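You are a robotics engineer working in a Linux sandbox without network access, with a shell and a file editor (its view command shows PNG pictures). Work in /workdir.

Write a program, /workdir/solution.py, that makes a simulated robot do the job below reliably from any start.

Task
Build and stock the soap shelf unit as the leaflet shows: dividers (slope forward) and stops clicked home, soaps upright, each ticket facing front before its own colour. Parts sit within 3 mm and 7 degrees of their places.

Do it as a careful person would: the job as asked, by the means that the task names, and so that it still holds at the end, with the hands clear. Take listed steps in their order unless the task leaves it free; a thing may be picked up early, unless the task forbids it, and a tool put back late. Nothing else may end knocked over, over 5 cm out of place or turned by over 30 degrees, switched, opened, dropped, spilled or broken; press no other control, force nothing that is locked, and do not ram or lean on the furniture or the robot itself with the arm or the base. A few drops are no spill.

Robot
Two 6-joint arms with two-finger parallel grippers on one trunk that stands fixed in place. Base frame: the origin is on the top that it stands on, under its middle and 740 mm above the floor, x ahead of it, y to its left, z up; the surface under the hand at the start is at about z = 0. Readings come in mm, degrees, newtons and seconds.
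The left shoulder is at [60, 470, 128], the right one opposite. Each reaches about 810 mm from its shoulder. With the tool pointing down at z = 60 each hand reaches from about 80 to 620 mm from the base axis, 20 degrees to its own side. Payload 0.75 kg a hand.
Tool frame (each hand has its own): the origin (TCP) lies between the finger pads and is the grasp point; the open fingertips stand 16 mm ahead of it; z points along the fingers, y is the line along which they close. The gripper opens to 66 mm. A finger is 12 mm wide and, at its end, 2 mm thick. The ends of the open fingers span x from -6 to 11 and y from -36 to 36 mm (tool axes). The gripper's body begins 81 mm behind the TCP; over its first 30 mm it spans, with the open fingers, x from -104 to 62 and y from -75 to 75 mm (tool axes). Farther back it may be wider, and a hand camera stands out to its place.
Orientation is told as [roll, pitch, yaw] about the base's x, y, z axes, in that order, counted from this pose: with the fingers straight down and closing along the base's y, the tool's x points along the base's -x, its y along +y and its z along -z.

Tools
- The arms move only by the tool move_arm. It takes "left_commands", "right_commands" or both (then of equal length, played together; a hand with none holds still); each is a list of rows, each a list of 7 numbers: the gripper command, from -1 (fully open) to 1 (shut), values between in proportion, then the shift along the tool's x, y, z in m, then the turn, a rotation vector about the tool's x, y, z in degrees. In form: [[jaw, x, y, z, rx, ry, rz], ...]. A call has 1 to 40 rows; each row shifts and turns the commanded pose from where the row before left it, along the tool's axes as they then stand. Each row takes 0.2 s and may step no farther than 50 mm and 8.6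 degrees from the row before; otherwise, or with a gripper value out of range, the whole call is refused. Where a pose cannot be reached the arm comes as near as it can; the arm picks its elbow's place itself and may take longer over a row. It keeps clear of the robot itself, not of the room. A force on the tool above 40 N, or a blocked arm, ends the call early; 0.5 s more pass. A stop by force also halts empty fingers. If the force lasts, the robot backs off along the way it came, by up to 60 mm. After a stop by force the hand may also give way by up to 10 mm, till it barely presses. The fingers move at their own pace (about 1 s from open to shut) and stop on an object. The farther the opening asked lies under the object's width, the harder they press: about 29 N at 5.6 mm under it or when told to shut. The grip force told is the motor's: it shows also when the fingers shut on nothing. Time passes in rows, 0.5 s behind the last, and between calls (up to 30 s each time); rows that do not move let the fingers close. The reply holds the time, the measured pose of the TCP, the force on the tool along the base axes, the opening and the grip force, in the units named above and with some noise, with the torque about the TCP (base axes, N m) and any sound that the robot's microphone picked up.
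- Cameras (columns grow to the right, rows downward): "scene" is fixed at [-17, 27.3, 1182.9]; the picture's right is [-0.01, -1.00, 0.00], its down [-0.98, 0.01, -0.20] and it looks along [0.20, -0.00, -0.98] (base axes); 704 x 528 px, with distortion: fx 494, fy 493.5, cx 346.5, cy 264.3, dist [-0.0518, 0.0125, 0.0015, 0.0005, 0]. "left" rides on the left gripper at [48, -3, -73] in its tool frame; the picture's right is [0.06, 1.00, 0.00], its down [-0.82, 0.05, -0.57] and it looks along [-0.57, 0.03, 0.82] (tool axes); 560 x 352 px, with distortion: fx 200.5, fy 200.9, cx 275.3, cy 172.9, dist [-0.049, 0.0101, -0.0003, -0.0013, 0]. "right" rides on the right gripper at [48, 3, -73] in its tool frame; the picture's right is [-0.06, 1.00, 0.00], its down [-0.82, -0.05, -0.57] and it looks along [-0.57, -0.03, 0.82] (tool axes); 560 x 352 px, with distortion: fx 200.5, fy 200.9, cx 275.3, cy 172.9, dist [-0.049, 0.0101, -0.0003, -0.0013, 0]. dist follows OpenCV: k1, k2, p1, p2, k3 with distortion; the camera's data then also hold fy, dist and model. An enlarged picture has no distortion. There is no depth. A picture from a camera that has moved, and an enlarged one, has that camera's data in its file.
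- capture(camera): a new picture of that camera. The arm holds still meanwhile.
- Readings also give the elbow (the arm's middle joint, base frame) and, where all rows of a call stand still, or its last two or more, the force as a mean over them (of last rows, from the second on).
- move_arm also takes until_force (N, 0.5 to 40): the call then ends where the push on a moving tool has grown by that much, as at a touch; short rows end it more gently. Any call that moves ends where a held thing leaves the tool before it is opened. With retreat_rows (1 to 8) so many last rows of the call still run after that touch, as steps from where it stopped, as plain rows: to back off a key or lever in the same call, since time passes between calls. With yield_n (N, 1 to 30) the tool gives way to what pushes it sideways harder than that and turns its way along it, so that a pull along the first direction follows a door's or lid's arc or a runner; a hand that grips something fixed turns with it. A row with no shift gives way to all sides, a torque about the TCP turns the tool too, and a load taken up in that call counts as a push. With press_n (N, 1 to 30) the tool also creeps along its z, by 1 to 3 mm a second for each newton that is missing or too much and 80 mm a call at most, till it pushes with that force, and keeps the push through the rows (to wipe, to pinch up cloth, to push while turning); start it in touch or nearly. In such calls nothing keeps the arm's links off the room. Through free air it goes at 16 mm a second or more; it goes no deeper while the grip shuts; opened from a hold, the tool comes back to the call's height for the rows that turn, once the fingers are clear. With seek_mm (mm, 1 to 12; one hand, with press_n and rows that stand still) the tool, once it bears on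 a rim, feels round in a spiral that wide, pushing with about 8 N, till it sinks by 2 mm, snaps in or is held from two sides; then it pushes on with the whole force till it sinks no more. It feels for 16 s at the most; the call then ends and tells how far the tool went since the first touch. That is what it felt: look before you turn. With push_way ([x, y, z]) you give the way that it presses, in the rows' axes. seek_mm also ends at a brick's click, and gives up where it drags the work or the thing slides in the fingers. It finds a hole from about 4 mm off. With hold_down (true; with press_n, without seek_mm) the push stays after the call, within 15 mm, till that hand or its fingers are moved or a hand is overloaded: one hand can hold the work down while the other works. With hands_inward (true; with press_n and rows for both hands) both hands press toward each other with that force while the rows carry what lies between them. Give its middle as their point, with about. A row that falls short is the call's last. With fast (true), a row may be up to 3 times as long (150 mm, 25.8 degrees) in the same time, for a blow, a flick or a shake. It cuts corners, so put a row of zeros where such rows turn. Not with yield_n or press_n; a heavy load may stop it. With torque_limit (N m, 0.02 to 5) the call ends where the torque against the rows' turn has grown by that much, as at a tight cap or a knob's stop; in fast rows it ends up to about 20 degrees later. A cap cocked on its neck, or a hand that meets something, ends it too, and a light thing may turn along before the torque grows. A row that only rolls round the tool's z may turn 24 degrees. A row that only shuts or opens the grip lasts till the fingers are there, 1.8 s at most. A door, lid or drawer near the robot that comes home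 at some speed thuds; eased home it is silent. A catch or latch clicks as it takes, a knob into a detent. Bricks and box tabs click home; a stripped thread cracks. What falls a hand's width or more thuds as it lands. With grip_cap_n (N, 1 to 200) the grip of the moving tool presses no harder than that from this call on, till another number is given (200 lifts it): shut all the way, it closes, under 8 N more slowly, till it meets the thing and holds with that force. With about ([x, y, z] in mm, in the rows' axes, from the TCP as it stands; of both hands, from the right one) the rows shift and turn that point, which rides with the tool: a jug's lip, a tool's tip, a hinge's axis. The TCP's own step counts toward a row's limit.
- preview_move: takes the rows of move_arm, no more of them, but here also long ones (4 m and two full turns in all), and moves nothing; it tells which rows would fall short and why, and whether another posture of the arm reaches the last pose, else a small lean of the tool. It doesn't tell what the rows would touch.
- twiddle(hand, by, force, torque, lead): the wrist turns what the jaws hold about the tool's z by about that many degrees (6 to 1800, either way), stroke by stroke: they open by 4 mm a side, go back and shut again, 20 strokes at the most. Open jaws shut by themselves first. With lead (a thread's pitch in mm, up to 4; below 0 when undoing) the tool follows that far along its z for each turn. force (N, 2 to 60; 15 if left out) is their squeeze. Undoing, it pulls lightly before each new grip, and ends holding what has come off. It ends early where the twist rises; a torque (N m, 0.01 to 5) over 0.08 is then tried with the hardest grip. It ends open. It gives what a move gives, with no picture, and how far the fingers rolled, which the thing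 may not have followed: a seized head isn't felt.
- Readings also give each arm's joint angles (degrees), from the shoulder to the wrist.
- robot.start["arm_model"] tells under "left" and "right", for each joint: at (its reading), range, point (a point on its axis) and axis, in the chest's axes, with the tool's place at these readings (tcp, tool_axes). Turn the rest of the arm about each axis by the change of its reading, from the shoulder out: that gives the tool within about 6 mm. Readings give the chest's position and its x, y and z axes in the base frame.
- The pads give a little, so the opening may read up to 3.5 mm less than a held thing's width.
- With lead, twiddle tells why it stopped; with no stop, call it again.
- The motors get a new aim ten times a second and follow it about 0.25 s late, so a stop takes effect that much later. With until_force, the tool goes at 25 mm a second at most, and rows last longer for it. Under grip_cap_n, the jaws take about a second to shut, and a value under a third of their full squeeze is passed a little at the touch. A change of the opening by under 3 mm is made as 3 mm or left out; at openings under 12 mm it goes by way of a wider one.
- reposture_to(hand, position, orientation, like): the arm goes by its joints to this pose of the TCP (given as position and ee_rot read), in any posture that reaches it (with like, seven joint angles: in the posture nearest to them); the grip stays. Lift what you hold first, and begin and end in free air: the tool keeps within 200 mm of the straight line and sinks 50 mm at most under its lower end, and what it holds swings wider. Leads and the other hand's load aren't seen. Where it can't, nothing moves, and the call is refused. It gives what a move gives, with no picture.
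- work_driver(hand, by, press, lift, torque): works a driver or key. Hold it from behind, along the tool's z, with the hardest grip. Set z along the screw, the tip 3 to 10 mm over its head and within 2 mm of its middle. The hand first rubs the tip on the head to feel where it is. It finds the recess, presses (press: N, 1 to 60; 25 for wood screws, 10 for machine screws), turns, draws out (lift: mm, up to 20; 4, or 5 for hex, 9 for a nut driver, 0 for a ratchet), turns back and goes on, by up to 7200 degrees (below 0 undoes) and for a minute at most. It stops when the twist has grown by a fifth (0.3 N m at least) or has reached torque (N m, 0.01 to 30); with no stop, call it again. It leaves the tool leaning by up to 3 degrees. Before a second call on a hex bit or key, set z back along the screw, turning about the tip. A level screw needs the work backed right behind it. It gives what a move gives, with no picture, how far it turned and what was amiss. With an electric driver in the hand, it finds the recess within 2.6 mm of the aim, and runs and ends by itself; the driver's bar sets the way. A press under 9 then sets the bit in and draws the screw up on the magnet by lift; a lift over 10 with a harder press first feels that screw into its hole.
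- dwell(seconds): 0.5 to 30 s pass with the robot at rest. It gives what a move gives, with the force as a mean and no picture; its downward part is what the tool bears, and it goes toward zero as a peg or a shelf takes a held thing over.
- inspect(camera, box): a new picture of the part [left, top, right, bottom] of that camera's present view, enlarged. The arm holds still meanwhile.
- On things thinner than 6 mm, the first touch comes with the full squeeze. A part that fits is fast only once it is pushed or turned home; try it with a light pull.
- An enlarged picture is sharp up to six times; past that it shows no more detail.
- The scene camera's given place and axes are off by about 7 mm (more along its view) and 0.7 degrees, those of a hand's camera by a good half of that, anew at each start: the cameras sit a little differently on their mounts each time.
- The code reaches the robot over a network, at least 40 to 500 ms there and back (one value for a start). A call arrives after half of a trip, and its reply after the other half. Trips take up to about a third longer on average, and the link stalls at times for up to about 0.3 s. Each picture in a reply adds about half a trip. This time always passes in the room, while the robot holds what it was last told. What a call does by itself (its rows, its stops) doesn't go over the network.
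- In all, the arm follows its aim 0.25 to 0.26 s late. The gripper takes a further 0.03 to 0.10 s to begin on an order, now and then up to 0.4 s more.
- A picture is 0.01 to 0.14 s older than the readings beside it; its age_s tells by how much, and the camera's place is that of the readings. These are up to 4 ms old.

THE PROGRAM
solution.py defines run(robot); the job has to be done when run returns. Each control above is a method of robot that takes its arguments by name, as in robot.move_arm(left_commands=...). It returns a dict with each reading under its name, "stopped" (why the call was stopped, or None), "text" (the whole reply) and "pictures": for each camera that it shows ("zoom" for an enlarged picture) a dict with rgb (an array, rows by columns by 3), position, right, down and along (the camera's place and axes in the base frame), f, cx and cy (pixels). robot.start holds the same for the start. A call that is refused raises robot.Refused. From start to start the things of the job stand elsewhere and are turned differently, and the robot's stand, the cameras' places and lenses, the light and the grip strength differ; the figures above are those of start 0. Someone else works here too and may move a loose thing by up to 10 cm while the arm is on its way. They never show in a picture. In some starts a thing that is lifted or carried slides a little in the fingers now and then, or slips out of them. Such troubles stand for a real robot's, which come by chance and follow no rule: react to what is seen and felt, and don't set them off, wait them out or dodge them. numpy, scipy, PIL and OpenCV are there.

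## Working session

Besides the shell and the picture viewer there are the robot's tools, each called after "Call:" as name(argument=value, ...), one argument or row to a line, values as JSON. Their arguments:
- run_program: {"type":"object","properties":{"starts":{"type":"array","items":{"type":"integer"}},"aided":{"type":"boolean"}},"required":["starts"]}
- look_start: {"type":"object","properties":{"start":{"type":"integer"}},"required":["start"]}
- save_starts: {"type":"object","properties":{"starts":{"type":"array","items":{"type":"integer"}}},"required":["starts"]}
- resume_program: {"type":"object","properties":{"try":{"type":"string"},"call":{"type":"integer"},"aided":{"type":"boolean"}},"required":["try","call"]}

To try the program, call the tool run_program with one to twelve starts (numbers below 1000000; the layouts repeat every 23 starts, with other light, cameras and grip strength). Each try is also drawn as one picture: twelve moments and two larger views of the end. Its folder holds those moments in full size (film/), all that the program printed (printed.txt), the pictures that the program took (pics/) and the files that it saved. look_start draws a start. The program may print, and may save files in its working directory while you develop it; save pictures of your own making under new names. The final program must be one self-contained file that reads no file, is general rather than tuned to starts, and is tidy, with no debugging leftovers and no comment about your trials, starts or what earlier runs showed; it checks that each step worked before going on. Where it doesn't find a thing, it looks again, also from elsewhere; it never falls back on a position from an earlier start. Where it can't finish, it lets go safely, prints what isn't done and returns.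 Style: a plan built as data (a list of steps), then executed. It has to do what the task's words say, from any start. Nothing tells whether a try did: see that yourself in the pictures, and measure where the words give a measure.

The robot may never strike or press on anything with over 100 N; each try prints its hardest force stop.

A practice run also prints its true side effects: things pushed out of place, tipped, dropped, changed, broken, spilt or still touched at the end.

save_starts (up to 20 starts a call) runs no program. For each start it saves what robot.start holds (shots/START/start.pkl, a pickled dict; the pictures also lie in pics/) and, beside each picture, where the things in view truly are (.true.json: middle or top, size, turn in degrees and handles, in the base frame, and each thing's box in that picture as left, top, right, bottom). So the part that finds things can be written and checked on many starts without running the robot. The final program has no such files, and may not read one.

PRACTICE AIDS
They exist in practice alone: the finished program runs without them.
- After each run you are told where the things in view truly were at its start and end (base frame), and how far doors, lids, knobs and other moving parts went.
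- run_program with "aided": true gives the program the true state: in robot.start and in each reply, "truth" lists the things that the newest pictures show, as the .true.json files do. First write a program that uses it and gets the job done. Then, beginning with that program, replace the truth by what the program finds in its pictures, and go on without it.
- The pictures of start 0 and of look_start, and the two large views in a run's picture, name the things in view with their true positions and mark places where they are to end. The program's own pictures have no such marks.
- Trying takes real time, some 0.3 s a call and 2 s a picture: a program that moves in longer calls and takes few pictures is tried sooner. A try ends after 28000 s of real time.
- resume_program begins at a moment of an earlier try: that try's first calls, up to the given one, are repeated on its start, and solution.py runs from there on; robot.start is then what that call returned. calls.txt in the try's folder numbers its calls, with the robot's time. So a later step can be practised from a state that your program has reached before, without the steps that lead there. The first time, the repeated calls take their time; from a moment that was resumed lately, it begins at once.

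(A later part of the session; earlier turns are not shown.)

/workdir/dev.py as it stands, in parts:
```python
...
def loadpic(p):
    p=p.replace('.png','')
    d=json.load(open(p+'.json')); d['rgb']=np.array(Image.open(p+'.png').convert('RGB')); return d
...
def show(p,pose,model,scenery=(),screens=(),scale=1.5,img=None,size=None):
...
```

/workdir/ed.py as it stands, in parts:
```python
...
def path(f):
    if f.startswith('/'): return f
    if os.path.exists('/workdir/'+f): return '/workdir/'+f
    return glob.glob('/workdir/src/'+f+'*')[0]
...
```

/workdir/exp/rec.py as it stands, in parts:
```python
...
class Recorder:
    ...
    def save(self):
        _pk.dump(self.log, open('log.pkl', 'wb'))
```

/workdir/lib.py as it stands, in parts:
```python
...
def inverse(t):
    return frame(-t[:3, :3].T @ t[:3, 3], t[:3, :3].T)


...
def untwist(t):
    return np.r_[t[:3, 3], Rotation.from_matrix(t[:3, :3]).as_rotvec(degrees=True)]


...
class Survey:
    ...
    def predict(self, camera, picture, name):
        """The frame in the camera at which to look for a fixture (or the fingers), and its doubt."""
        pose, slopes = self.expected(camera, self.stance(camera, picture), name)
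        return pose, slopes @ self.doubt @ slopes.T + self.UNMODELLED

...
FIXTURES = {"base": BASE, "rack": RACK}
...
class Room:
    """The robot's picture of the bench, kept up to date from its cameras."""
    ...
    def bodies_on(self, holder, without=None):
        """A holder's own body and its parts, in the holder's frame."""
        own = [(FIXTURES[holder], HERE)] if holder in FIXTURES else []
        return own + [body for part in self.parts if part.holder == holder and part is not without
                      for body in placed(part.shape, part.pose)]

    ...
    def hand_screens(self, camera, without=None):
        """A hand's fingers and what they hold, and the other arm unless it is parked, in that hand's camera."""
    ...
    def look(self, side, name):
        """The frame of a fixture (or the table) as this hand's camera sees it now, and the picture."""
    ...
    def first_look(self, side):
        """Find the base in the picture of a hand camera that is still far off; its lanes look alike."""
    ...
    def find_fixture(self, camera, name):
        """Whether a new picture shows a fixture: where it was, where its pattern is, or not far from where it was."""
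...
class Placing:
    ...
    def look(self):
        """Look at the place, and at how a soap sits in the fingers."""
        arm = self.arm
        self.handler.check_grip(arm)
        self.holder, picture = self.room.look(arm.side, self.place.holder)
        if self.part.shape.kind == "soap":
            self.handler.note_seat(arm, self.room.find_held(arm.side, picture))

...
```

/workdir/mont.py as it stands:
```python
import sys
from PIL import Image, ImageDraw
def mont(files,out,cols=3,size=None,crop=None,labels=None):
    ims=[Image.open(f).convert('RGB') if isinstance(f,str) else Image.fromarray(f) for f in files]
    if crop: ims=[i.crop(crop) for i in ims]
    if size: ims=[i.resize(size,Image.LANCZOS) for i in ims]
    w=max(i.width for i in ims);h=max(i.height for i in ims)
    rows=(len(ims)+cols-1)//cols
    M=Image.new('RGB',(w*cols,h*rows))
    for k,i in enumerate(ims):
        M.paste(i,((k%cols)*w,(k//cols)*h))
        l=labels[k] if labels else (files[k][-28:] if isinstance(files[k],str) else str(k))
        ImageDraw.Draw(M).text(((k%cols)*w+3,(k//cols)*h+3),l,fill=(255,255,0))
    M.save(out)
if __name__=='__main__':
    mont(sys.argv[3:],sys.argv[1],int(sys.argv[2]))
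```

```bash
cd /workdir; cat runs/041_start130/calls.txt | cut -c1-200; ls runs/041_start130/pics | head -100; cat dev.py
```

```text
1 3.4 s move_arm
2 4.2 s reposture_to
3 8.7 s move_arm
4 9.5 s reposture_to
5 9.6 s capture
6 9.8 s inspect
7 10.2 s capture
8 10.3 s inspect
9 15.7 s move_arm
10 15.8 s capture
11 15.8 s inspect
12 20.8 s move_arm
13 20.9 s capture
14 25.5 s move_arm
15 25.6 s capture
16 25.6 s inspect
17 26.1 s capture
18 26.2 s inspect
19 26.6 s capture
20 27.2 s inspect
21 27.6 s inspect
22 28.6 s inspect
23 29.0 s inspect
24 29.9 s inspect
25 30.2 s inspect
26 30.6 s capture
27 30.7 s inspect
28 31.3 s capture
29 31.4 s inspect
30 36.5 s move_arm
31 36.5 s capture
32 36.6 s inspect
33 41.1 s move_arm
34 41.1 s capture
35 45.7 s move_arm
36 45.8 s capture
37 45.9 s inspect
38 46.4 s capture
39 46.5 s inspect
40 47.2 s capture
41 48.7 s capture
42 48.8 s inspect
43 49.4 s capture
44 49.5 s inspect
45 54.9 s move_arm
46 55.0 s capture
47 55.0 s inspect
48 59.6 s move_arm
49 59.6 s capture
50 64.2 s move_arm
000_left.json
000_left.png
000_right.json
000_right.png
000_scene.json
000_scene.png
006_scene.json
006_scene.png
007_zoom.json
007_zoom.png
008_scene.json
008_scene.png
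009_zoom.json
009_zoom.png
012_right.json
012_right.png
013_zoom.json
013_zoom.png
016_right.json
016_right.png
018_scene.json
018_scene.png
019_zoom.json
019_zoom.png
020_scene.json
020_scene.png
021_zoom.json
021_zoom.png
022_scene.json
022_scene.png
023_zoom.json
023_zoom.png
024_zoom.json
024_zoom.png
025_zoom.json
025_zoom.png
026_zoom.json
026_zoom.png
027_zoom.json
027_zoom.png
028_zoom.json
028_zoom.png
029_scene.json
029_scene.png
030_zoom.json
030_zoom.png
031_scene.json
031_scene.png
032_zoom.json
032_zoom.png
035_right.json
035_right.png
036_zoom.json
036_zoom.png
038_right.json
038_right.png
041_scene.json
041_scene.png
042_zoom.json
042_zoom.png
043_scene.json
043_scene.png
044_zoom.json
044_zoom.png
045_scene.json
045_scene.png
046_scene.json
046_scene.png
047_zoom.json
047_zoom.png
048_scene.json
048_scene.png
049_zoom.json
049_zoom.png
052_right.json
052_right.png
053_zoom.json
053_zoom.png
055_right.json
055_right.png
import json, pickle, numpy as np, cv2
from PIL import Image
from mont import mont
np.set_printoptions(precision=2,suppress=True,linewidth=160)
def loadpic(p):
    p=p.replace('.png','')
    d=json.load(open(p+'.json')); d['rgb']=np.array(Image.open(p+'.png').convert('RGB')); return d
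def proj(d,P):
    P=np.asarray(P,float)
    R=np.array([d['right'],d['down'],d['along']]); q=(P-np.array(d['position']))@R.T
    x=q[...,0]/q[...,2];y=q[...,1]/q[...,2]
    if 'dist' in d:
        k1,k2,p1,p2,k3=d['dist'];r=x*x+y*y;s=1+k1*r+k2*r*r
        x,y=x*s+2*p1*x*y+p2*(r+2*x*x),y*s+p1*(r+2*y*y)+2*p2*x*y
    return np.stack([d['f']*x+d['cx'],d.get('fy',d['f'])*y+d['cy']],-1)
def back(d,uv,z):
    uv=np.asarray(uv,float);R=np.array([d['right'],d['down'],d['along']])
    r=np.stack([(uv[...,0]-d['cx'])/d['f'],(uv[...,1]-d['cy'])/d['f'],np.ones(uv.shape[:-1])],-1)@R
    p=np.array(d['position']);return p+r*((z-p[2])/r[...,2])[...,None]
def rect(d,c,yaw,z,hx,hy,s):
    a=np.radians(yaw);xs=np.arange(hx,-hx,-1/s);ys=np.arange(hy,-hy,-1/s)
    X,Y=np.meshgrid(xs,ys,indexing='ij')
    P=np.stack([c[0]+X*np.cos(a)-Y*np.sin(a),c[1]+X*np.sin(a)+Y*np.cos(a),np.full_like(X,z)],-1)
    uv=proj(d,P).astype(np.float32)
    return cv2.remap(d['rgb'],uv[...,0],uv[...,1],cv2.INTER_CUBIC)
import glob
def lastrun(n=1): return sorted(glob.glob('/workdir/runs/*'))[-n]
def loadlog(d):
    if isinstance(d,int): d=glob.glob('/workdir/runs/%03d_*'%d)[0]
    return pickle.load(open(d+'/log.pkl','rb'))
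def picof(e,name=None):
    ps=e[2]['pictures'];p=dict(ps[name] if name else list(ps.values())[0])
    p['rgb']=cv2.imdecode(np.frombuffer(p['rgb'],np.uint8),1);return p
def overlay(p,pose,model,scenery=(),screens=(),scale=2,gain=None,img=None,col=(0,255,0)):
    import lib
    e=lib.visible_edges(p,pose,list(model),list(scenery),list(screens))
    if img is None:
        im=p.rgb.astype(float);g=gain or 130/np.percentile(im,75);im=np.clip(im*g,0,255).astype(np.uint8)
        im=cv2.resize(im,None,fx=scale,fy=scale,interpolation=cv2.INTER_CUBIC)
    else: im=img
    for u in p.project(lib.apply(pose,e.points)):
        u=(u+.5)*scale-.5
        cv2.circle(im,(int(u[0]*16),int(u[1]*16)),10,col,-1,cv2.LINE_AA,4)
    return im
def rd(r,h):
    import lib
    return lib.frame(r[h+'_position'],lib.Rotation.from_euler('xyz',r[h+'_ee_rot'],degrees=True).as_matrix()@lib.DOWN)
class Run:
    """restore the program's state at a picture call"""
    def __init__(s,d):
        s.d=sorted(glob.glob('/workdir/runs/%s*'%d))[0];s.L=pickle.load(open(s.d+'/log.pkl','rb'));fs=sorted((f for f in glob.glob(s.d+'/pics/*.png') if '/000_' not in f),key=lambda f:int(f.split('/')[-1].split('_')[0]));fs=fs[-len(s.pics()):];s.files=dict(zip(s.pics(),fs));assert len(fs)==len(s.pics()),(len(fs),len(s.pics()))
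    def pic(s,n,name=None):
        import lib
        ps=s.L[n][2]['pictures'];name=name or list(ps)[0];p=dict(ps[name]);f=s.files[n] if n else '%s/pics/000_%s.png'%(s.d,name);p['rgb']=np.array(Image.open(f).convert('RGB')) if n or glob.glob(f) else np.zeros((4,4,3),np.uint8);return p
    def cam(s,n): return s.L[n][1]['camera']
    def room(s,n):
        import lib
        st=dict(s.L[0][2]);st['pictures']={k:s.pic(0,k) for k in st['pictures']}
        R=lib.Room(type('F',(),dict(start=st)));S=s.L[n][3]
        R.survey.values=S['values'].copy();R.survey.doubt=S['doubt'].astype(float);R.survey.fixtures=S['fixtures'];R.survey.fold()
        sh=lambda k:lib.TICKETS[k[1:]] if k[0]=='T' else lib.SOAPS[k[1:]] if k[0]=='S' else getattr(lib,k)
        R.parts=[lib.Part(sh(k),h,p.copy(),home) for k,h,p,home in S['parts']]
        for h,a in R.arms.items():
            for k,v in S['arms'][h].items(): setattr(a,k,v)
            a.grip=a.grip and lib.Grip(**a.grip)
            a.load=next((p for p in R.parts if p.holder==h),None)
        if S['fixtures']: R.surroundings=lib.keep_outs(R.frame_of('base'),R.frame_of('rack'))
        return R
    def pics(s): return [i for i,e in enumerate(s.L) if e[0] in('capture','inspect')]
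def show(p,pose,model,scenery=(),screens=(),scale=1.5,img=None,size=None):
    import lib
    if size: scale=size/max(p.size)
    e=lib.visible_edges(p,pose,list(model),list(scenery),list(screens))
    if img is None:
        im=p.rgb.astype(float);g=150/np.percentile(im,80);img=cv2.resize(np.clip(im*g,0,255).astype(np.uint8),None,fx=scale,fy=scale,interpolation=cv2.INTER_CUBIC)
    if len(e.points)==0: return img
    px=p.project(lib.apply(pose,e.points));nm,off,rise=lib.edge_responses(p,pose,e,1.5);f,st=lib.edge_peaks(off,rise,1.5);blur=0.25+0.1*p.focal[0]/lib.apply(pose,e.points)[:,2]
    for u,g in zip(px,(abs(f)<2.5*blur)&(st>.08)):
        u=(u+.5)*scale-.5;cv2.circle(img,(int(u[0]*16),int(u[1]*16)),11,(0,255,0) if g else (255,0,0),-1,cv2.LINE_AA,4)
    return img
def showall(r,n,scale=1.3,size=None):
    import lib
    R=r.room(n);p=lib.Picture(r.pic(n));c=r.cam(n);V=lib.inverse(R.survey.camera(c,p));held=R.bodies([c]) if c in R.arms else []
    scr=lib.moved(lib.inverse(R.survey.mount(c)),lib.fingers(R.arms[c].width)) if c in R.arms else []
    if held: held=lib.moved(lib.inverse(V)@lib.inverse(R.survey.mount(c)),R.bodies_on(c))
    return show(p,V,R.bodies()+held,[(lib.TABLE,lib.HERE)],scr,scale,size=size)
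```

```bash
cd /workdir; cat mont.py; cat src/e_survey.py; cat exp/trace.py
```

```text
import sys
from PIL import Image, ImageDraw
def mont(files,out,cols=3,size=None,crop=None,labels=None):
    ims=[Image.open(f).convert('RGB') if isinstance(f,str) else Image.fromarray(f) for f in files]
    if crop: ims=[i.crop(crop) for i in ims]
    if size: ims=[i.resize(size,Image.LANCZOS) for i in ims]
    w=max(i.width for i in ims);h=max(i.height for i in ims)
    rows=(len(ims)+cols-1)//cols
    M=Image.new('RGB',(w*cols,h*rows))
    for k,i in enumerate(ims):
        M.paste(i,((k%cols)*w,(k//cols)*h))
        l=labels[k] if labels else (files[k][-28:] if isinstance(files[k],str) else str(k))
        ImageDraw.Draw(M).text(((k%cols)*w+3,(k//cols)*h+3),l,fill=(255,255,0))
    M.save(out)
if __name__=='__main__':
    mont(sys.argv[3:],sys.argv[1],int(sys.argv[2]))
# ---------------------------------------------------------------- calibration of arms and cameras

SIDES = ("left", "right")


def tool_reading(reply, side):
    rotation = Rotation.from_euler("xyz", reply[side + "_ee_rot"], degrees=True).as_matrix()
    return frame(reply[side + "_position"], rotation @ DOWN)


def gravity_torques(shoulder, q):
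    """Rough load on each joint from the arm's own weight, in N m."""
    tool, points, axes = chain(shoulder, q)
    masses = ((1, (points[1] + points[2]) / 2, 0.8), (2, 0.6 * points[2] + 0.4 * points[3], 0.8),
              (5, points[4] + 70 * tool[:3, 2], 1.0))
    torques = np.zeros(6)
    for last, centre, kilograms in masses:
        lever = (centre - points) / 1000
        torques[:last + 1] += (9.81 * kilograms * (axes[:, 1] * lever[:, 0] - axes[:, 0] * lever[:, 1]))[:last + 1]
    return torques


class Survey:
    """Joint offsets, camera mounts and fixture frames, estimated together from all fits so far."""

    ARM_SPREAD = [1.5, 1.5, 1.5, 4, 3, 3] + [1e-3, 0.1, 0.15, 0.3, 0.3, 1e-3] + [3, 3, 4, 0.4, 0.4, 0.4]
    UNMODELLED = spread(0.3, 0.1)
    FIRST = {"left": 0, "right": 18, "scene": 36, "base": 42, "rack": 45}

    def __init__(self, start):
        chest = np.array(start["chest position"], float)
        self.shoulders = {side: chest + start["arm_model"][side]["point"][1] for side in SIDES}
        self.mounts = {side: inverse(tool_reading(start, side)) @ Picture(start["pictures"][side]).pose
                       for side in SIDES}
        self.doubt = np.diag(np.square(2 * self.ARM_SPREAD + [6, 6, 9, 0.6, 0.6, 0.6] + 6 * [1]))
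        self.values = np.zeros(len(self.doubt))
        self.fixtures = set()
        self.fold()

    def fold(self):
        """Let the estimate as it stands replace the sightings behind it."""
        self.anchor, self.firmness, self.sightings = self.values.copy(), np.linalg.inv(self.doubt), []

    def loosen(self, name, shift, angle):
        """Allow for a fixture having moved."""
        own = self.FIRST[name] + np.arange(3)
        self.doubt[own, own] += np.square([shift, shift, angle])
        self.fold()

    def set_fixture(self, name, pose):
        self.fixtures.add(name)
        self.values[self.FIRST[name]:][:3] = pose[0, 3], pose[1, 3], yaw_of(pose)
        self.loosen(name, 25.0, 4.0)

    def state(self):
        return self.values.copy(), self.doubt.copy(), set(self.fixtures)

    def restore(self, state):
        self.values, self.doubt, self.fixtures = state
        self.fold()

    def fixture(self, name):
        return flat(*self.values[self.FIRST[name]:][:3])

    def true_joints(self, side, q):
        own = self.values[self.FIRST[side]:]
        return q + own[:6] + own[6:12] * gravity_torques(self.shoulders[side], q)

    def tool(self, side, q):
        """Where the tool truly is when the joints read q."""
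        return chain(self.shoulders[side], self.true_joints(side, q))[0]

    def joints(self, side, tool):
        """The joint readings at which the tool truly is at this frame."""
        true = joints_for(self.shoulders[side], tool)
        return 2 * true - self.true_joints(side, true)

    def mount(self, side):
        first = self.FIRST[side]
        return self.mounts[side] @ twist(self.values[first + 12:first + 18])

    def stance(self, camera, picture):
        """What the readings say of a picture's camera: its frame, or its arm's joints and their loads."""
        if camera == "scene":
            return picture.pose
        q = joints_for(self.shoulders[camera], picture.pose @ inverse(self.mounts[camera]))
        return q, gravity_torques(self.shoulders[camera], q)

    def viewpoint(self, camera, stance):
        """A camera's true frame, and how each estimated value moves it."""
        first, slopes = self.FIRST[camera], np.zeros((6, len(self.values)))
        if camera == "scene":
            pose = stance @ twist(self.values[first:first + 6])
            slopes[:, first:first + 6] = adjoint(pose)
            return pose, slopes
        q, load = stance
        own = self.values[first:]
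        tool, points, axes = chain(self.shoulders[camera], q + own[:6] + own[6:12] * load)
        pose = tool @ self.mount(camera)
        screws = np.vstack([np.radians(np.cross(points, axes)).T, axes.T])
        slopes[:, first:first + 18] = np.hstack([screws, screws * load, adjoint(pose)])
        return pose, slopes

    def camera(self, camera, picture):
        return self.viewpoint(camera, self.stance(camera, picture))[0]

    def expected(self, camera, stance, name):
        """The frame of a fixture (or of the fingers) in the camera, and its slopes."""
        if name == "fingers":
            first, slopes = self.FIRST[camera], np.zeros((6, len(self.values)))
            slopes[:, first + 12:first + 18] = -adjoint(self.mount(camera))
            return inverse(self.mount(camera)), slopes
        pose, slopes = self.viewpoint(camera, stance)
        standing, first = self.fixture(name), self.FIRST[name]
        slopes = -adjoint(inverse(standing)) @ slopes
        slopes[:2, first:first + 2], slopes[5, first + 2] = standing[:2, :2].T, 1
        return inverse(pose) @ standing, slopes

    def predict(self, camera, picture, name):
        """The frame in the camera at which to look for a fixture (or the fingers), and its doubt."""
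        pose, slopes = self.expected(camera, self.stance(camera, picture), name)
        return pose, slopes @ self.doubt @ slopes.T + self.UNMODELLED

    def add(self, camera, picture, name, fit):
        if len(self.sightings) >= 20:
            self.fold()
        floor = spread(0.15, 0.2) if name == "fingers" else self.UNMODELLED
        weight = np.linalg.solve(np.eye(6) + fit.information @ floor / 2, fit.information / 2)
        self.sightings.append((camera, self.stance(camera, picture), name, inverse(fit.pose), weight))
        self.solve(robust=False)
        self.solve(robust=True)

    def solve(self, robust):
        matrix, pull = self.firmness.copy(), self.firmness @ (self.anchor - self.values)
        for camera, stance, name, seen, weight in self.sightings:
            pose, slopes = self.expected(camera, stance, name)
            miss = untwist(seen @ pose)
            if robust:
                weight = weight / (1 + miss @ weight @ miss / 30)
            matrix += slopes.T @ weight @ slopes
            pull -= slopes.T @ weight @ miss
        self.doubt = np.linalg.inv(matrix)
        self.values = self.values + self.doubt @ pull
import pickle as _pk, time as _tm, traceback as _tb
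_LOG=open('log.txt','w');_STATE={'n':0,'t':0.0,'job':None,'log':[],'truth':None}
def say(*a):
    _LOG.write('%4d %5.0f '%(_STATE['n'],_STATE['t'])+' '.join(np.array2string(np.round(np.asarray(x,float),1)+0.0,precision=1,suppress_small=True,max_line_width=200) if isinstance(x,np.ndarray) else f'{x:.2f}' if isinstance(x,float) else str(x) for x in a)+'\n');_LOG.flush()
def _shape(s): return next((n for n,v in dict(DIVIDER=DIVIDER,FRONT_STOP=FRONT_STOP,BACK_STOP=BACK_STOP,**{'T'+k:v for k,v in TICKETS.items()},**{'S'+k:v for k,v in SOAPS.items()}).items() if v is s))
def _snap():
    j=_STATE['job']
    if j is None: return None
    R=j.room
    return dict(values=R.survey.values.copy(),doubt=R.survey.doubt.astype(np.float32),fixtures=set(R.survey.fixtures),parts=[(_shape(p.shape),p.holder,p.pose.copy(),p.home) for p in R.parts],arms={s:dict(q=a.q.copy(),aim=a.aim.copy(),width=a.width,opening=a.opening,leads=a.leads.copy(),parked=a.parked,grip=a.grip and dict(a.grip.__dict__)) for s,a in R.arms.items()})
class Recorder:
    def __init__(s,r): s._r=r;s.start=r.start;s.Refused=r.Refused;s._add('start',{},r.start)
    def _add(s,name,k,r):
        c=dict(r)
        if isinstance(c.get('pictures'),dict): c['pictures']={n:{a:b for a,b in p.items() if a!='rgb'} for n,p in c['pictures'].items()}
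        _STATE['t']=c.get('time',_STATE['t']);_STATE['truth']=c.get('truth') or _STATE['truth']
        if name=='move_arm':
            if r['stopped'] or r.get('heard') or 'out of reach' in r['text']: say('  !!',r['stopped'],r.get('heard'),[l for l in r['text'].split('\n') if 'reach' in l or 'short' in l])
            c.pop('text');k={a:(np.array(b,np.float32) if 'commands' in a else b) for a,b in k.items()}
        _STATE['log'].append((name,k,c,_snap() if name!='move_arm' else None))
    def __getattr__(s,name):
        f=getattr(s._r,name)
        def g(**k):
            r=f(**k);_STATE['n']+=1;s._add(name,k,r);return r
        return g
def _wrap(cls,name,after=None,before=None):
    if not hasattr(cls,name): return
    f=getattr(cls,name)
    def g(*a,**k):
        c=before(*a,**k) if before else None
        try: r=f(*a,**k)
        except Trouble as e:
            if not getattr(e,'said',0): say('TROUBLE',name,e);e.said=1
            raise
        if after: after(r,c,*a,**k)
        return r
    setattr(cls,name,g)
def _gname(g,shape):
    return '%d/%.0f/%.0f'%(g.width,g.depth,math.degrees(math.asin(-g.tool[2,0])))+' yaw %.0f'%yaw_of(g.tool@frame((0,0,0),DOWN))
def _true(part,R,pose=None):
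    T=_STATE['truth']
    if not T: return ''
    c=apply(R.pose_of(part) if pose is None else R.frame_of(part.holder)@pose,(0,0,part.shape.height/2));m=min((t for t in T if part.shape.kind in t['name']),key=lambda t:np.linalg.norm(t['centre']-c),default=None)
    return '' if m is None or np.linalg.norm(m['centre']-c)>40 else 'true-believed %s yaw %s tilt %s'%(np.round(m['centre']-c,1),m['yaw'],m['tilt'])
_wrap(Job,'__init__',lambda r,c,j,*a:_STATE.update(job=j))
_wrap(Job,'carry_out',lambda r,c,j,s,t:c and say('STEP END',s.name),lambda j,s,t:not j.done(s,t) and (say('STEP',s.name) or 1))
_wrap(Planner,'next_hop',lambda h,c,p,*a,**k:say('HOP',h.side,h.part.holder,h.part.pose[:2,3],'->',h.place.holder,h.place.pose[:2,3],_gname(h.grip,h.part.shape),float(h.cost)))
_wrap(Room,'fit_fixture',lambda f,c,R,cam,p,n,*a:say('  fit',cam,n,untwist(inverse(R.survey.predict(cam,p,n)[0])@f.pose),f.seen,float(f.share)))
_wrap(Room,'fit_part',lambda f,c,R,cam,p,part,d,pose=None,**k:say('  part' if part.holder not in SIDES else '   side',part.shape.kind,untwist(inverse(R.pose_of(part) if pose is None else pose)@f.pose),f.seen,float(f.share),float(f.proof),_true(part,R)))
_wrap(Room,'fit_fingers',lambda f,c,R,s,w:say('  fingers',s,R.survey.mount(s)[:3,3]))
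_wrap(Room,'find_soaps',lambda f,c,R,*a,**k:say('soaps',[(_shape(p.shape)[1],*p.pose[:2,3].round().astype(int).tolist(),round(yaw_of(p.pose)) if p.upright else 'lies %s'%p.pose[2:,:3].round().tolist()) for p in R.parts if p.holder=='table']))
_wrap(Arm,'settle',lambda r,c,a,t,*x,**k:say('  settle',_STATE['n']-c[1],c[0],'->',a.miss(t)),lambda a,t,*x,**k:(a.miss(t),_STATE['n']))
_wrap(Arm,'go',lambda r,c,a,*t,**k:say('  go',a.miss(t[-1])))
_wrap(Handler,'travel',lambda r,c,h,a,t:say('  travel',a.miss(t)))
_wrap(Arm,'push',lambda r,c,a,n:say('  push',n,untwist(inverse(c)@a.tool),np.array(a.reply[a.side+'_ft_force'])),lambda a,n:a.tool)
_wrap(Arm,'set_jaw',lambda r,c,a,o,**k:say('  jaw',o,a.width,a.reply[a.side+'_gripper_force'],untwist(inverse(c)@a.tool)),lambda a,o,**k:a.tool)
_wrap(Handler,'take',lambda r,c,h,hop:say('  held',untwist(hop.grip.tool@hop.part.pose)))
_wrap(Room,'find_held',lambda h,c,R,side,p:say('  hold %.1f'%R.arms[side].width,untwist(inverse(R.arms[side].load.pose)@h),'%.1fs'%(_tm.process_time()-c),_true(R.arms[side].load,R,h)),lambda *a:_tm.process_time())
_wrap(Room,'find_across',lambda h,c,R,side,part,n:(say('  ACROSS',part.shape.kind,untwist(inverse(part.pose)@h),_true(part,R,h)),_STATE['log'][-1][3].update(across=1,parked={s:a.parked for s,a in R.arms.items()})))
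_wrap(Planner,'side_view',lambda q,c,*a:q is None and say('NO SIDE VIEW'))
_wrap(Room,'lose',None,lambda R,p:say('LOSE',_shape(p.shape),p.holder,R.pose_of(p)[:3,3]))
_wrap(Placing,'regrip',lambda r,c,p:say('  regripped',untwist(inverse(c)@p.part.pose)),lambda p:say('  REGRIP') or p.part.pose)
_wrap(Placing,'look',lambda r,c,p:p.part.shape.kind!='soap' and p.height()<14 and say('  height',float(c),'->',float(p.height())),lambda p:p.height())
_wrap(Placing,'seat_plate',lambda r,c,p:say('  seat',r,p.offset,float(p.height())))
_wrap(Placing,'lower_soap',lambda r,c,p:say('  seat',r,p.offset,float(p.height())))
_wrap(Placing,'carry_out',lambda r,c,p:say('  put',untwist(inverse(p.place.pose)@p.part.pose)))
for _n,_s in (('review_tickets',BUILDING[-3:]),('review_soaps',STOCKING)): _wrap(Job,_n,lambda r,c,j,_s=_s:say('REVIEW',[(s.name[0]+s.shape.material[0],*(p.pose-s.place.pose)[:3,3].round(1).tolist(),int(p.home)) for s in _s if (p:=j.room.occupant('base',s.place.pose))]))
_wrap(Handler,'seek',lambda r,c,h,hop,x:say('SEEK',hop.part in h.room.parts,hop.part.holder));_wrap(Handler,'lay_down',None,lambda h,a:say('LAY DOWN'))
_wrap(Room,'shows',lambda r,c,R,cam,p,part,f:r or say('NOT SHOWN',float(f.share),float(R.agreement(cam,p,part,f.pose)) if part.shape.kind=='soap' else ''))
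_wrap(Job,'prepare');_wrap(Job,'advance');_wrap(Job,'recover',None,lambda j:say('RECOVER'))
_wrap(Planner,'onward_hop',lambda h,c,p,*a,**k:h and say('ONWARD',h.side,'->',h.place.holder,h.place.pose[:2,3]))
_run=run
def run(robot):
    t0=_tm.time()
    try: _run(Recorder(robot))
    except Exception: say(_tb.format_exc());print(_tb.format_exc()[-400:])
    finally:
        say('END real %.0f cpu %.0f'%(_tm.time()-t0,_tm.process_time()));_STATE['log'].append(('end',{},{},_snap()));_pk.dump(_STATE['log'],open('log.pkl','wb'))
```

```bash
cd /workdir; python3 - <<'E'
from PIL import Image
import numpy as np
d='runs/041_start130/pics/'
fs=['012_right','016_right','013_zoom','007_zoom']
ims=[Image.open(d+f+'.png').convert('RGB') for f in fs]
print([i.size for i in ims])
W=Image.new('RGB',(1400,900))
for k,i in enumerate(ims):
    s=min(700/i.size[0],450/i.size[1]); W.paste(i.resize((int(i.size[0]*s),int(i.size[1]*s))),((k%2)*700,(k//2)*450))
W.save('/tmp/v.png')
E
```

```text
[(560, 352), (560, 352), (560, 350), (704, 525)]
```

View /tmp/v.png

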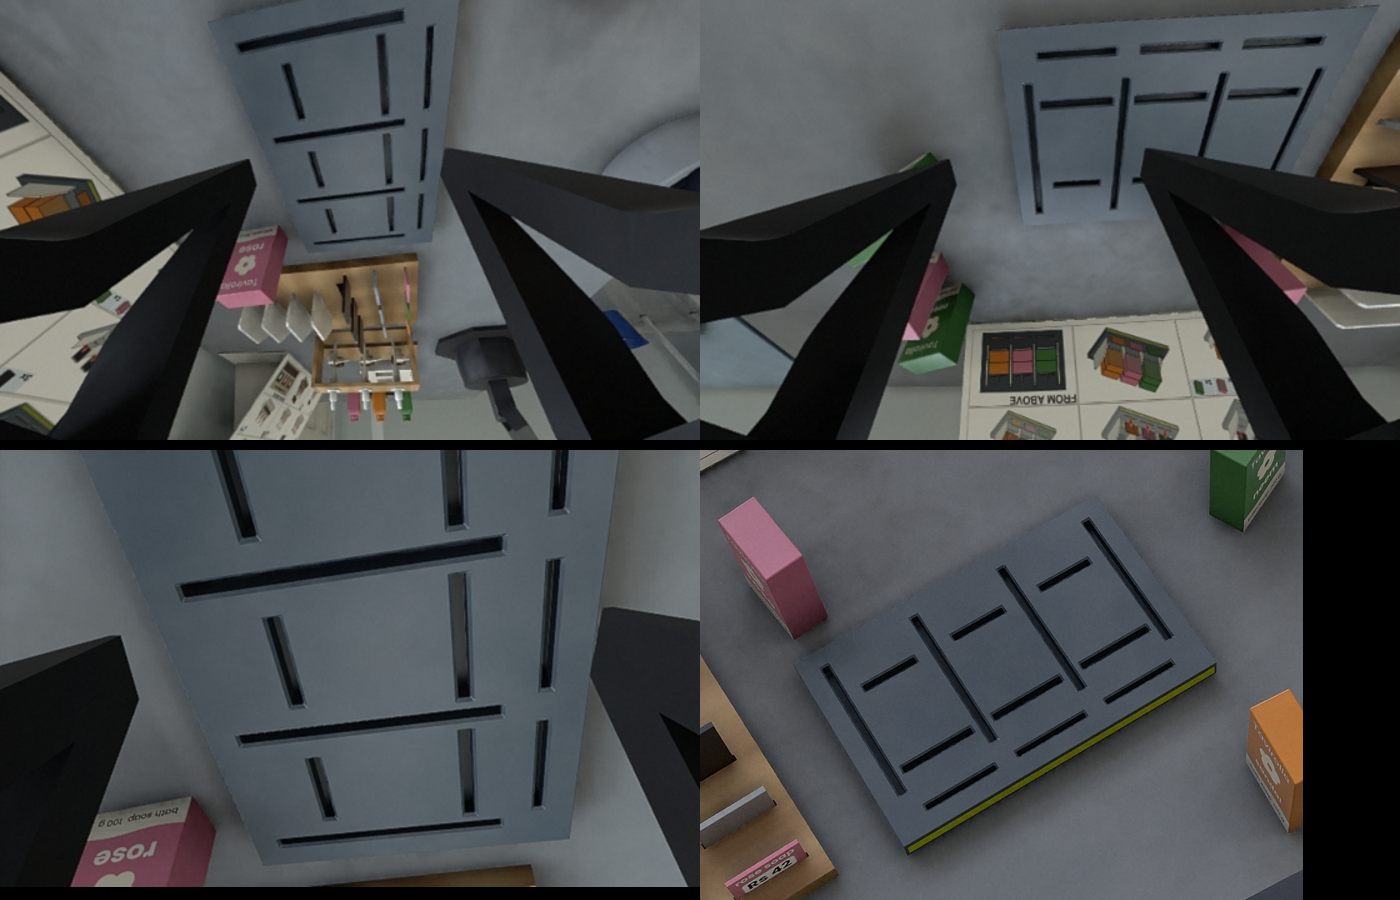

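```bash
cd /workdir; cat src/d_fitting.py; cat src/f_finding.py; cat mkblind.py; ls shots | tr '\n' ' '
```

```text
# ---------------------------------------------------------------- fitting shapes to a picture

@dataclass
class Edges:
    """Points on a model's edges that a picture should show; a contrast of zero means either way."""
    points: np.ndarray
    ways: np.ndarray
    lines: np.ndarray
    contrast: np.ndarray
    on_outline: np.ndarray


@dataclass
class Fit:
    """A model's frame in the camera, what the picture tells of it, and how many of its edge points were seen:
    their number, their share, and their share among those that would move if the frame were wrong."""
    pose: np.ndarray
    information: np.ndarray
    seen: int = 0
    share: float = 0.0
    proof: float = 0.0


def normals_of(picture, pose, points, ways):
    pixels = picture.project(apply(pose, points))
    along = unit(picture.project(apply(pose, points + 0.2 * ways)) - pixels)
    return pixels, np.stack([-along[:, 1], along[:, 0]], 1)


def visible_edges(picture, pose, model, scenery, screens):
    """The model's edge points in view. Scenery (model's frame) and screens (camera's) only hide."""
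    points = np.concatenate([apply(t, solid.points) for solid, t in model])
    ways = np.concatenate([solid.ways @ t[:3, :3].T for solid, t in model])
    lines = np.concatenate([solid.lines + 200 * i for i, (solid, _) in enumerate(model)])
    seen = apply(pose, points)
    pixels, normals = normals_of(picture, pose, points, ways)
    end_on = np.abs(np.sum(unit(seen) * (ways @ pose[:3, :3].T), 1)) >= 0.97
    keep = (seen[:, 2] > 20) & picture.holds(pixels, 4) & ~end_on
    points, ways, lines, seen, pixels, normals = (a[keep] for a in (points, ways, lines, seen, pixels, normals))
    bodies = moved(pose, model + scenery) + screens
    keep = cast(unit(seen), bodies)[0] > np.linalg.norm(seen, axis=1) - 0.3
    points, ways, lines, seen, pixels, normals = (a[keep] for a in (points, ways, lines, seen, pixels, normals))
    side = normals * (0.25 * picture.focal[0] / seen[:, 2])[:, None]
    (one, ahead), (other, behind) = (cast(unit(picture.rays(pixels + s)), bodies) for s in (side, -side))
    on_outline = np.maximum(one, other) > np.minimum(one, other) + 4
    keep = (ahead != behind) & (np.maximum(ahead, behind) < TONE_INDEX["unsure"])
    return Edges(points[keep], ways[keep], lines[keep], CONTRASTS[ahead, behind][keep], on_outline[keep])


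def edge_responses(picture, pose, edges, reach):
    """The points' normals, some offsets along them, and how well the picture shows each edge at each offset."""
    pixels, normals = normals_of(picture, pose, edges.points, edges.ways)
    offsets = np.arange(-math.ceil(reach) - 1.5, math.ceil(reach) + 1.6, 0.5)
    spots = pixels[:, None] + normals[:, None] * offsets[:, None]
    along = np.stack([normals[:, 1], -normals[:, 0]], 1)[:, None]
    profile = sum(picture.sample(spots + k * along) for k in (-1, 0, 1)) / 3
    profile = (profile[:, :-2] + profile[:, 1:-1] + profile[:, 2:]) / 3
    ahead, behind = profile[:, 4:], profile[:, :-4]
    light = cv2.blur(profile[..., 0], (31, 1), borderType=cv2.BORDER_REPLICATE)
    rise = (ahead - behind) / (light[:, 2:-2, None] + 3)
    rise = np.where(edges.contrast.any(1)[:, None], np.einsum("noc,nc->no", rise, edges.contrast),
                    np.linalg.norm(rise, axis=2))
    return normals, offsets[3:-3], rise * picture.holds(spots[:, 3:-3], 1.5)


def edge_peaks(offsets, rise, reach):
    """Offset and strength of the best edge on each normal; near ones count for more."""
    peak = (rise[:, 1:-1] >= rise[:, :-2]) & (rise[:, 1:-1] > rise[:, 2:])
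    worth = np.sqrt(np.clip(rise[:, 1:-1], 0, 0.6)) * peak * np.exp(-0.5 * (offsets[1:-1] / reach) ** 2)
    best, row = worth.argmax(1), np.arange(len(rise))
    before, at, after = rise[row, best], rise[row, best + 1], rise[row, best + 2]
    fine = 0.25 * (before - after) / np.minimum(before - 2 * at + after, -1e-6)
    return offsets[best + 1] + np.clip(fine, -0.25, 0.25), np.where(worth[row, best] > 0, at, 0.0)


def edge_slopes(picture, pose, points, normals):
    """Pixels that each point moves along its normal per mm and degree of the model."""
    seen = apply(pose, points)
    pixels = picture.project(seen)
    moves = [picture.project(seen + 0.01 * pose[:3, i]) - pixels for i in range(3)]
    slope = np.stack([np.sum(move * normals, 1) for move in moves], 1) * 100
    return np.hstack([slope, np.radians(np.cross(points, slope))])


def line_shares(edges):
    """The points of one edge err together, so a long edge counts for less than its length."""
    return 1 / (1 + np.bincount(edges.lines)[edges.lines] / 4)


def search_edges(picture, pose, edges, doubt):
    """The frame, among those that the doubt allows along its three loosest ways, in which most edges are shown."""
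    if len(edges.points) < 6:
        return pose
    shares, root = line_shares(edges) * np.where(edges.on_outline, 1, 0.25), np.linalg.cholesky(doubt)
    slopes = edge_slopes(picture, pose, edges.points, normals_of(picture, pose, edges.points, edges.ways)[1])
    ways = root @ np.linalg.svd(slopes @ root * np.sqrt(shares)[:, None], full_matrices=False)[2][:3].T
    moves = slopes @ ways
    shares *= np.sqrt(np.linalg.norm(moves, axis=1))
    widest = 2.5 * np.abs(moves).max(0)
    counts = np.clip(widest / 1.2, 1, 13).astype(int)
    trials = np.stack(np.meshgrid(*(np.linspace(-2.5, 2.5, 2 * count + 1) for count in counts)), -1).reshape(-1, 3)
    _, offsets, rise = edge_responses(picture, pose, edges, min(widest.sum(), 90))
    worth = np.sqrt(np.clip(rise - 0.03, 0, 0.5)).astype(np.float32)
    worth = cv2.dilate(worth, np.ones((1, 2 * int((widest / counts).max() / 1.5) + 1)))
    worth = worth * (shares / shares.sum())[:, None]
    scores = -0.004 * np.sum(trials ** 2, 1)
    for row, move in zip(worth, moves):
        scores += row.take(np.rint(2 * (trials @ move - offsets[0])).astype(int), mode="clip")
    return pose @ twist(ways @ trials[np.argmax(scores)])


def fit_edges(picture, guess, doubt, model, scenery=(), screens=(), reaches=(4, 3, 2, 1.5), start=None):
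    """Fit a model's frame in the camera to the picture; doubt is the covariance of the guess."""
    pose, prior = start, np.linalg.inv(doubt)
    if start is None:
        pose = search_edges(picture, guess, visible_edges(picture, guess, model, list(scenery), list(screens)), doubt)
        reaches = np.multiply(reaches, max(1.0, picture.focal[0] / np.linalg.norm(guess[:3, 3]) / 2.5))
    for round_, reach in enumerate(reaches):
        if round_ % 2 == 0:
            edges = visible_edges(picture, pose, model, list(scenery), list(screens))
        if len(edges.points) < 6:
            return Fit(guess, np.zeros((6, 6)))
        normals, offsets, rise = edge_responses(picture, pose, edges, reach)
        found, strength = edge_peaks(offsets, rise, reach)
        slopes = edge_slopes(picture, pose, edges.points, normals)
        blur = 0.25 + 0.1 * picture.focal[0] / apply(pose, edges.points)[:, 2]
        trust = np.clip((strength - 0.04) / 0.2, 0, 1) / blur ** 2 * line_shares(edges)
        off, step = untwist(inverse(guess) @ pose), np.zeros(6)
        for scale in (reach, reach, reach / 1.5, reach / 2, reach / 2):
            miss = found - slopes @ step
            weight = trust / (1 + (miss / (scale * np.maximum(blur / 0.5, 1))) ** 2) ** 2
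            information = slopes.T @ (slopes * weight[:, None])
            step = np.linalg.solve(information + prior, slopes.T @ (weight * found) - prior @ off)
        pose = pose @ twist(step)
        good = (np.abs(found - slopes @ step) < 2.5 * blur) & (strength > 0.08)
    plain = 0.2 + edges.contrast.any(1)
    telling = plain * line_shares(edges) * np.sqrt(np.sum(slopes @ doubt * slopes, 1))
    return Fit(pose, information, int(good.sum()), np.average(good, weights=plain), np.average(good, weights=telling))


def reaches_for(picture, guess, doubt):
    """How many pixels to search on each side of an edge, round by round."""
    reach = np.clip(3 * math.sqrt(np.trace(doubt[:3, :3])) * picture.focal[0] / np.linalg.norm(guess[:3, 3]), 4, 20)
    return (reach, reach, reach / 1.5, reach / 2, 3, 2, 1.5, 1.5) if reach > 5 else (4, 3, 2, 1.5)


def spread(shift, angle):
    """Covariance of a frame from the spreads of its three shifts and three turns."""
    return np.diag(np.r_[np.broadcast_to(shift, 3), np.broadcast_to(angle, 3)].astype(float) ** 2)


def adjoint(t):
    """Matrix that carries a small motion (mm, degrees) of frame t into the frame that t is given in."""
    r = t[:3, :3]
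    return np.block([[r, np.radians(np.cross(t[:3, 3], r.T).T)], [np.zeros((3, 3)), r]])


def carried(doubt, t):
    a = adjoint(t)
    return a @ doubt @ a.T
# ---------------------------------------------------------------- finding things roughly

BENCH = Grid((-40, -640), (640, 560), 2.0)

# A soap stands, lies on its face or lies on its side.
RESTS = [[flat(0, 0, yaw, z) @ frame(rotation=lie) for yaw in range(0, yaws, 10)]
         for lie, z, yaws in ((np.eye(3), 0, 180), (turn(1, 90), 13.5, 360), (turn(0, 90), 27, 360))]


def contrast_pattern(inside, around):
    return inside / inside.sum() - around / around.sum()


def slot_pattern(x, y):
    slots = np.any([(abs(x - a) < w + 0.5) & (abs(y - b) < n + 0.5) for a, b, w, n in BASE.slots], 0)
    return contrast_pattern(slots, (abs(x) < 70) & (abs(y) < 110) & ~slots)


def board_pattern(x, y):
    (x0, y0), (x1, y1) = RACK.corners.min(0)[:2], RACK.corners.max(0)[:2]
    outside = np.maximum(np.maximum(x0 - x, x - x1), np.maximum(y0 - y, y - y1))
    return contrast_pattern((outside < 0) & (outside > -25), (outside > 0) & (outside < 20))


def find_base(picture, camera, grid, yaws, within=np.inf, screens=()):
    """Score and frame of the base's pattern of dark slots."""
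    light, covered = from_above(picture, camera, grid, DECK, picture.tones[..., 0])
    rays = unit(apply(inverse(camera), grid.points(DECK))).reshape(-1, 3)
    covered &= np.isinf(cast(rays, screens)[0]).reshape(covered.shape)
    light = np.log(np.where(covered, light, np.median(light))).astype(np.float32)
    dark = np.clip(cv2.morphologyEx(light, cv2.MORPH_BLACKHAT, np.ones((7, 7))), 0, 0.6)
    return best_match(dark * covered, grid, slot_pattern, yaws, 135, within)


def find_rack(picture, camera):
    """Score and frame of a wooden board of the rack's size."""
    grid = Grid(BENCH.low, BENCH.high, 4.0)
    wood, covered = from_above(picture, camera, grid, RACK_TOP, picture.likeness["wood"])
    return best_match(wood * covered, grid, board_pattern, np.arange(-30, 31, 2), 300)


def outline(picture, pose, solid):
    """Corner pixels of a convex body's outline; pose is its frame in the camera."""
    return cv2.convexHull(picture.project(apply(pose, solid.corners)).astype(np.float32))[:, 0]


def filled(polygon, size):
    mask = np.zeros(size[::-1], np.uint8)
    return cv2.fillConvexPoly(mask, np.round(polygon * 16).astype(np.int32), 1, shift=4).astype(np.float32)


def point_at(picture, camera, pixel, z):
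    """The point at height z that a pixel shows."""
    ray = camera[:3, :3] @ picture.rays(pixel)
    return camera[:3, 3] + ray * (z - camera[2, 3]) / min(ray[2], -1e-3)


def match_soap(picture, camera, image, pixel, shape, rests):
    """Gain, fill and frame of the rest, near a pixel, in which a soap's coloured part covers most of an image."""
    best = (-np.inf, 0.0, None)
    for rest in rests:
        middle = apply(rest, shape.middle)
        pose = inverse(camera) @ shifted(rest, point_at(picture, camera, pixel, middle[2]) - middle)
        polygon = outline(picture, pose, shape.solids[0])
        corner, size = np.floor(polygon.min(0)), np.ceil(np.ptp(polygon, axis=0)).astype(int) + 2
        if size.max() > picture.size.max():
            continue
        pattern, room = filled(polygon - corner, size), int(size.max() * 0.4)
        for band in shape.solids[1:]:
            if band.corners[0, 0] * inverse(pose)[0, 3] > band.corners[0, 0] ** 2:
                pattern *= 1 - filled(outline(picture, pose, band) - corner, size)
        shift = np.c_[np.eye(2), room - corner]
        window = cv2.warpAffine(2 * image - 1, shift, tuple(size + 2 * room), borderValue=-0.3)
        _, gain, _, spot = cv2.minMaxLoc(cv2.matchTemplate(window, pattern, cv2.TM_CCORR))
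        if gain > best[0]:
            place = point_at(picture, camera, pixel + np.subtract(spot, room), middle[2])
            best = (gain, (gain / max(pattern.sum(), 1) + 1) / 2, shifted(rest, place - middle))
    return best


def soap_middle(picture, camera, image, pixel, shape):
    """Climb from a pixel to the middle of the best soap-sized patch thereabouts."""
    for _ in range(4):
        _, _, pose = match_soap(picture, camera, image, pixel, shape, RESTS[0][::3] + RESTS[1][:18:3])
        last, pixel = pixel, pixel if pose is None else picture.project(apply(inverse(camera) @ pose, shape.middle))
        if np.linalg.norm(pixel - last) < 4:
            break
    return pixel


def soap_patches(picture, camera, image, shape):
    """For each patch of a colour that a soap would fill, its best frame in each way of resting."""
    image, untried, found = image.copy(), image.copy(), []
    for _ in range(10):
        _, strength, _, spot = cv2.minMaxLoc(cv2.blur(untried, (9, 9)))
        if strength < 0.55:
            break
        cv2.circle(untried, spot, 8, 0, -1)
        pixel = soap_middle(picture, camera, image, np.array(spot, float), shape)
        matches = [match_soap(picture, camera, image, pixel, shape, rests) for rests in RESTS]
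        matches = [match for match in matches if match[2] is not None]
        if not matches:
            continue
        _, fill, pose = max(matches, key=lambda match: match[0])
        polygon = outline(picture, inverse(camera) @ pose, shape.solids[0])
        middle = polygon.mean(0)
        inside, near, far = (filled(middle + (polygon - middle) * scale, picture.size) for scale in (1, 1.2, 1.6))
        untried *= 1 - near
        if fill > 0.62 and np.sum(image * (far - near)) < 0.4 * np.sum(far - near):
            found.append([pose for _, _, pose in matches])
            image *= 1 - inside
    return found
"""python3 mkblind.py START exp/body.py : dev build for resuming a run that has no log; body(job) sets the parts"""
import sys,pickle,base64,zlib,numpy as np
sys.path.insert(0,'/workdir')
from build import build
st=pickle.load(open('/workdir/shots/%s/start.pkl'%sys.argv[1],'rb'));st=dict(st);st.pop('truth',None)
st['pictures']={k:dict(p,rgb=np.zeros((4,4,3),np.uint8)) for k,p in st['pictures'].items()}
blob=base64.b64encode(zlib.compress(pickle.dumps(st))).decode()
open('/tmp/resume_part.py','w').write('''
import base64 as _b64, zlib as _zl
_ST=_pk.loads(_zl.decompress(_b64.b64decode(%r)))
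def _restored(robot):
    robot.start=_ST;_STATE['log'][0]=('start',{},dict(_ST,pictures={n:{a:b for a,b in p.items() if a!='rgb'} for n,p in _ST['pictures'].items()}),None)
    job=Job(robot);r=robot.dwell(seconds=0.5)
    for a in job.room.arms.values():
        a.read(r);a.aim=a.q.copy();a.opening=a.width
    return job
'''%blob+open(sys.argv[2]).read()+'''
def _run(robot): body(_restored(robot))
''')
build(out='lib.py');build(['exp/trace.py','/tmp/resume_part.py'])
0 1 10 11 12 13 14 15 16 17 18 19 2 3 4 5 6 7 8 9 97 
```

Call:
save_starts(
  starts=[128,130,135,143],
)

```text
shots/128: start.pkl, pics/000_scene.true.json, pics/000_right.true.json, pics/000_left.true.json
shots/130: start.pkl, pics/000_scene.true.json, pics/000_right.true.json, pics/000_left.true.json
shots/135: start.pkl, pics/000_scene.true.json, pics/000_right.true.json, pics/000_left.true.json
shots/143: start.pkl, pics/000_scene.true.json, pics/000_right.true.json, pics/000_left.true.json
```

```bash
cd /workdir; cat > /tmp/cal.py <<'E'
import sys,glob,pickle
sys.path.insert(0,'/workdir')
import numpy as np, lib
from lib import *
from dev import *
s=sys.argv[1]
d='runs/041_start%s/pics/'%s
st=pickle.load(open('shots/%s/start.pkl'%s,'rb'))
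fs=sorted((f for f in glob.glob(d+'*.png') if '/000_' not in f),key=lambda f:int(f.split('/')[-1].split('_')[0]))
class F:
    start=st;i=0
    def capture(s,camera):
        f=fs[s.i];s.i+=1;assert camera in f,(f,camera);print('   pic',f[-16:]);return dict(pictures={camera:loadpic(f)})
    def inspect(s,camera,box):
        f=fs[s.i];s.i+=1;assert 'zoom' in f,f;return dict(pictures={'zoom':loadpic(f)})
R=Room(F())
ff=Room.fit_fixture
ims=[]
def g(R,cam,p,n,*a):
    f=ff(R,cam,p,n,*a);gs,db=R.survey.predict(cam,p,n);print('fit',cam,n,untwist(inverse(gs)@f.pose),f.seen,round(f.share,2),'sd',np.sqrt(np.diag(db)))
    if cam!='scene': ims.append(show(p,f.pose,R.bodies_on(n),[],R.hand_screens(cam),size=600))
    return f
Room.fit_fixture=g
for n in FIXTURES: R.find_fixture('scene',n)
print(R.survey.values[42:])
for side in ('right','left'):
  try:
    R.first_look(side);print(R.survey.values[R.survey.FIRST[side]:][:18])
    for k in range(2): R.look(side,'base');print(R.survey.values[R.survey.FIRST[side]:][:18])
  except Trouble as e: print(e);break
mont(ims,'/tmp/v.png',3)
E
python3 /tmp/cal.py 130; python3 - <<'E'
import json
for t in json.load(open('/workdir/shots/130/pics/000_scene.true.json')): print(t if 'base' in str(t) else '',end='')
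E
```

```text
   pic cs/006_scene.png
fit scene base [  3.93  -1.99 -10.26  -0.45   0.56  -0.21] 1522 0.83 sd [28.01 28.28  9.87  0.61  0.61  4.17]
   pic cs/008_scene.png
fit scene rack [ 6.71 -1.28  0.45 -0.03 -0.11 -0.46] 2131 0.89 sd [25.93 26.18  1.24  0.2   0.19  4.17]
[277.86 -48.69  -0.2  233.27 202.78   1.57]
   pic cs/012_right.png
fit right base [ 6.57 57.78 12.92  0.99  1.56 -4.47] 941 0.58 sd [24.67 23.51 18.01  3.78  3.89  3.56]
fit right base [ 1.64 -6.09 11.92  1.07  1.74 -4.37] 1383 0.93 sd [24.67 23.51 18.01  3.78  3.89  3.56]
fit right base [ -3.26 -69.81  10.61   1.33   1.78  -4.34] 923 0.93 sd [24.67 23.51 18.01  3.78  3.89  3.56]
[ 1.23  1.13  0.3  -1.66 -1.54 -2.57  0.    0.03  0.01  0.   -0.   -0.    2.48  4.02  0.15 -0.05 -0.02  0.88]
   pic cs/016_right.png
fit right base [ 1.77 -0.45  0.33 -1.13 -0.53 -0.23] 471 0.31 sd [1.44 1.19 0.75 0.51 0.55 0.16]
the base is not where it was
```

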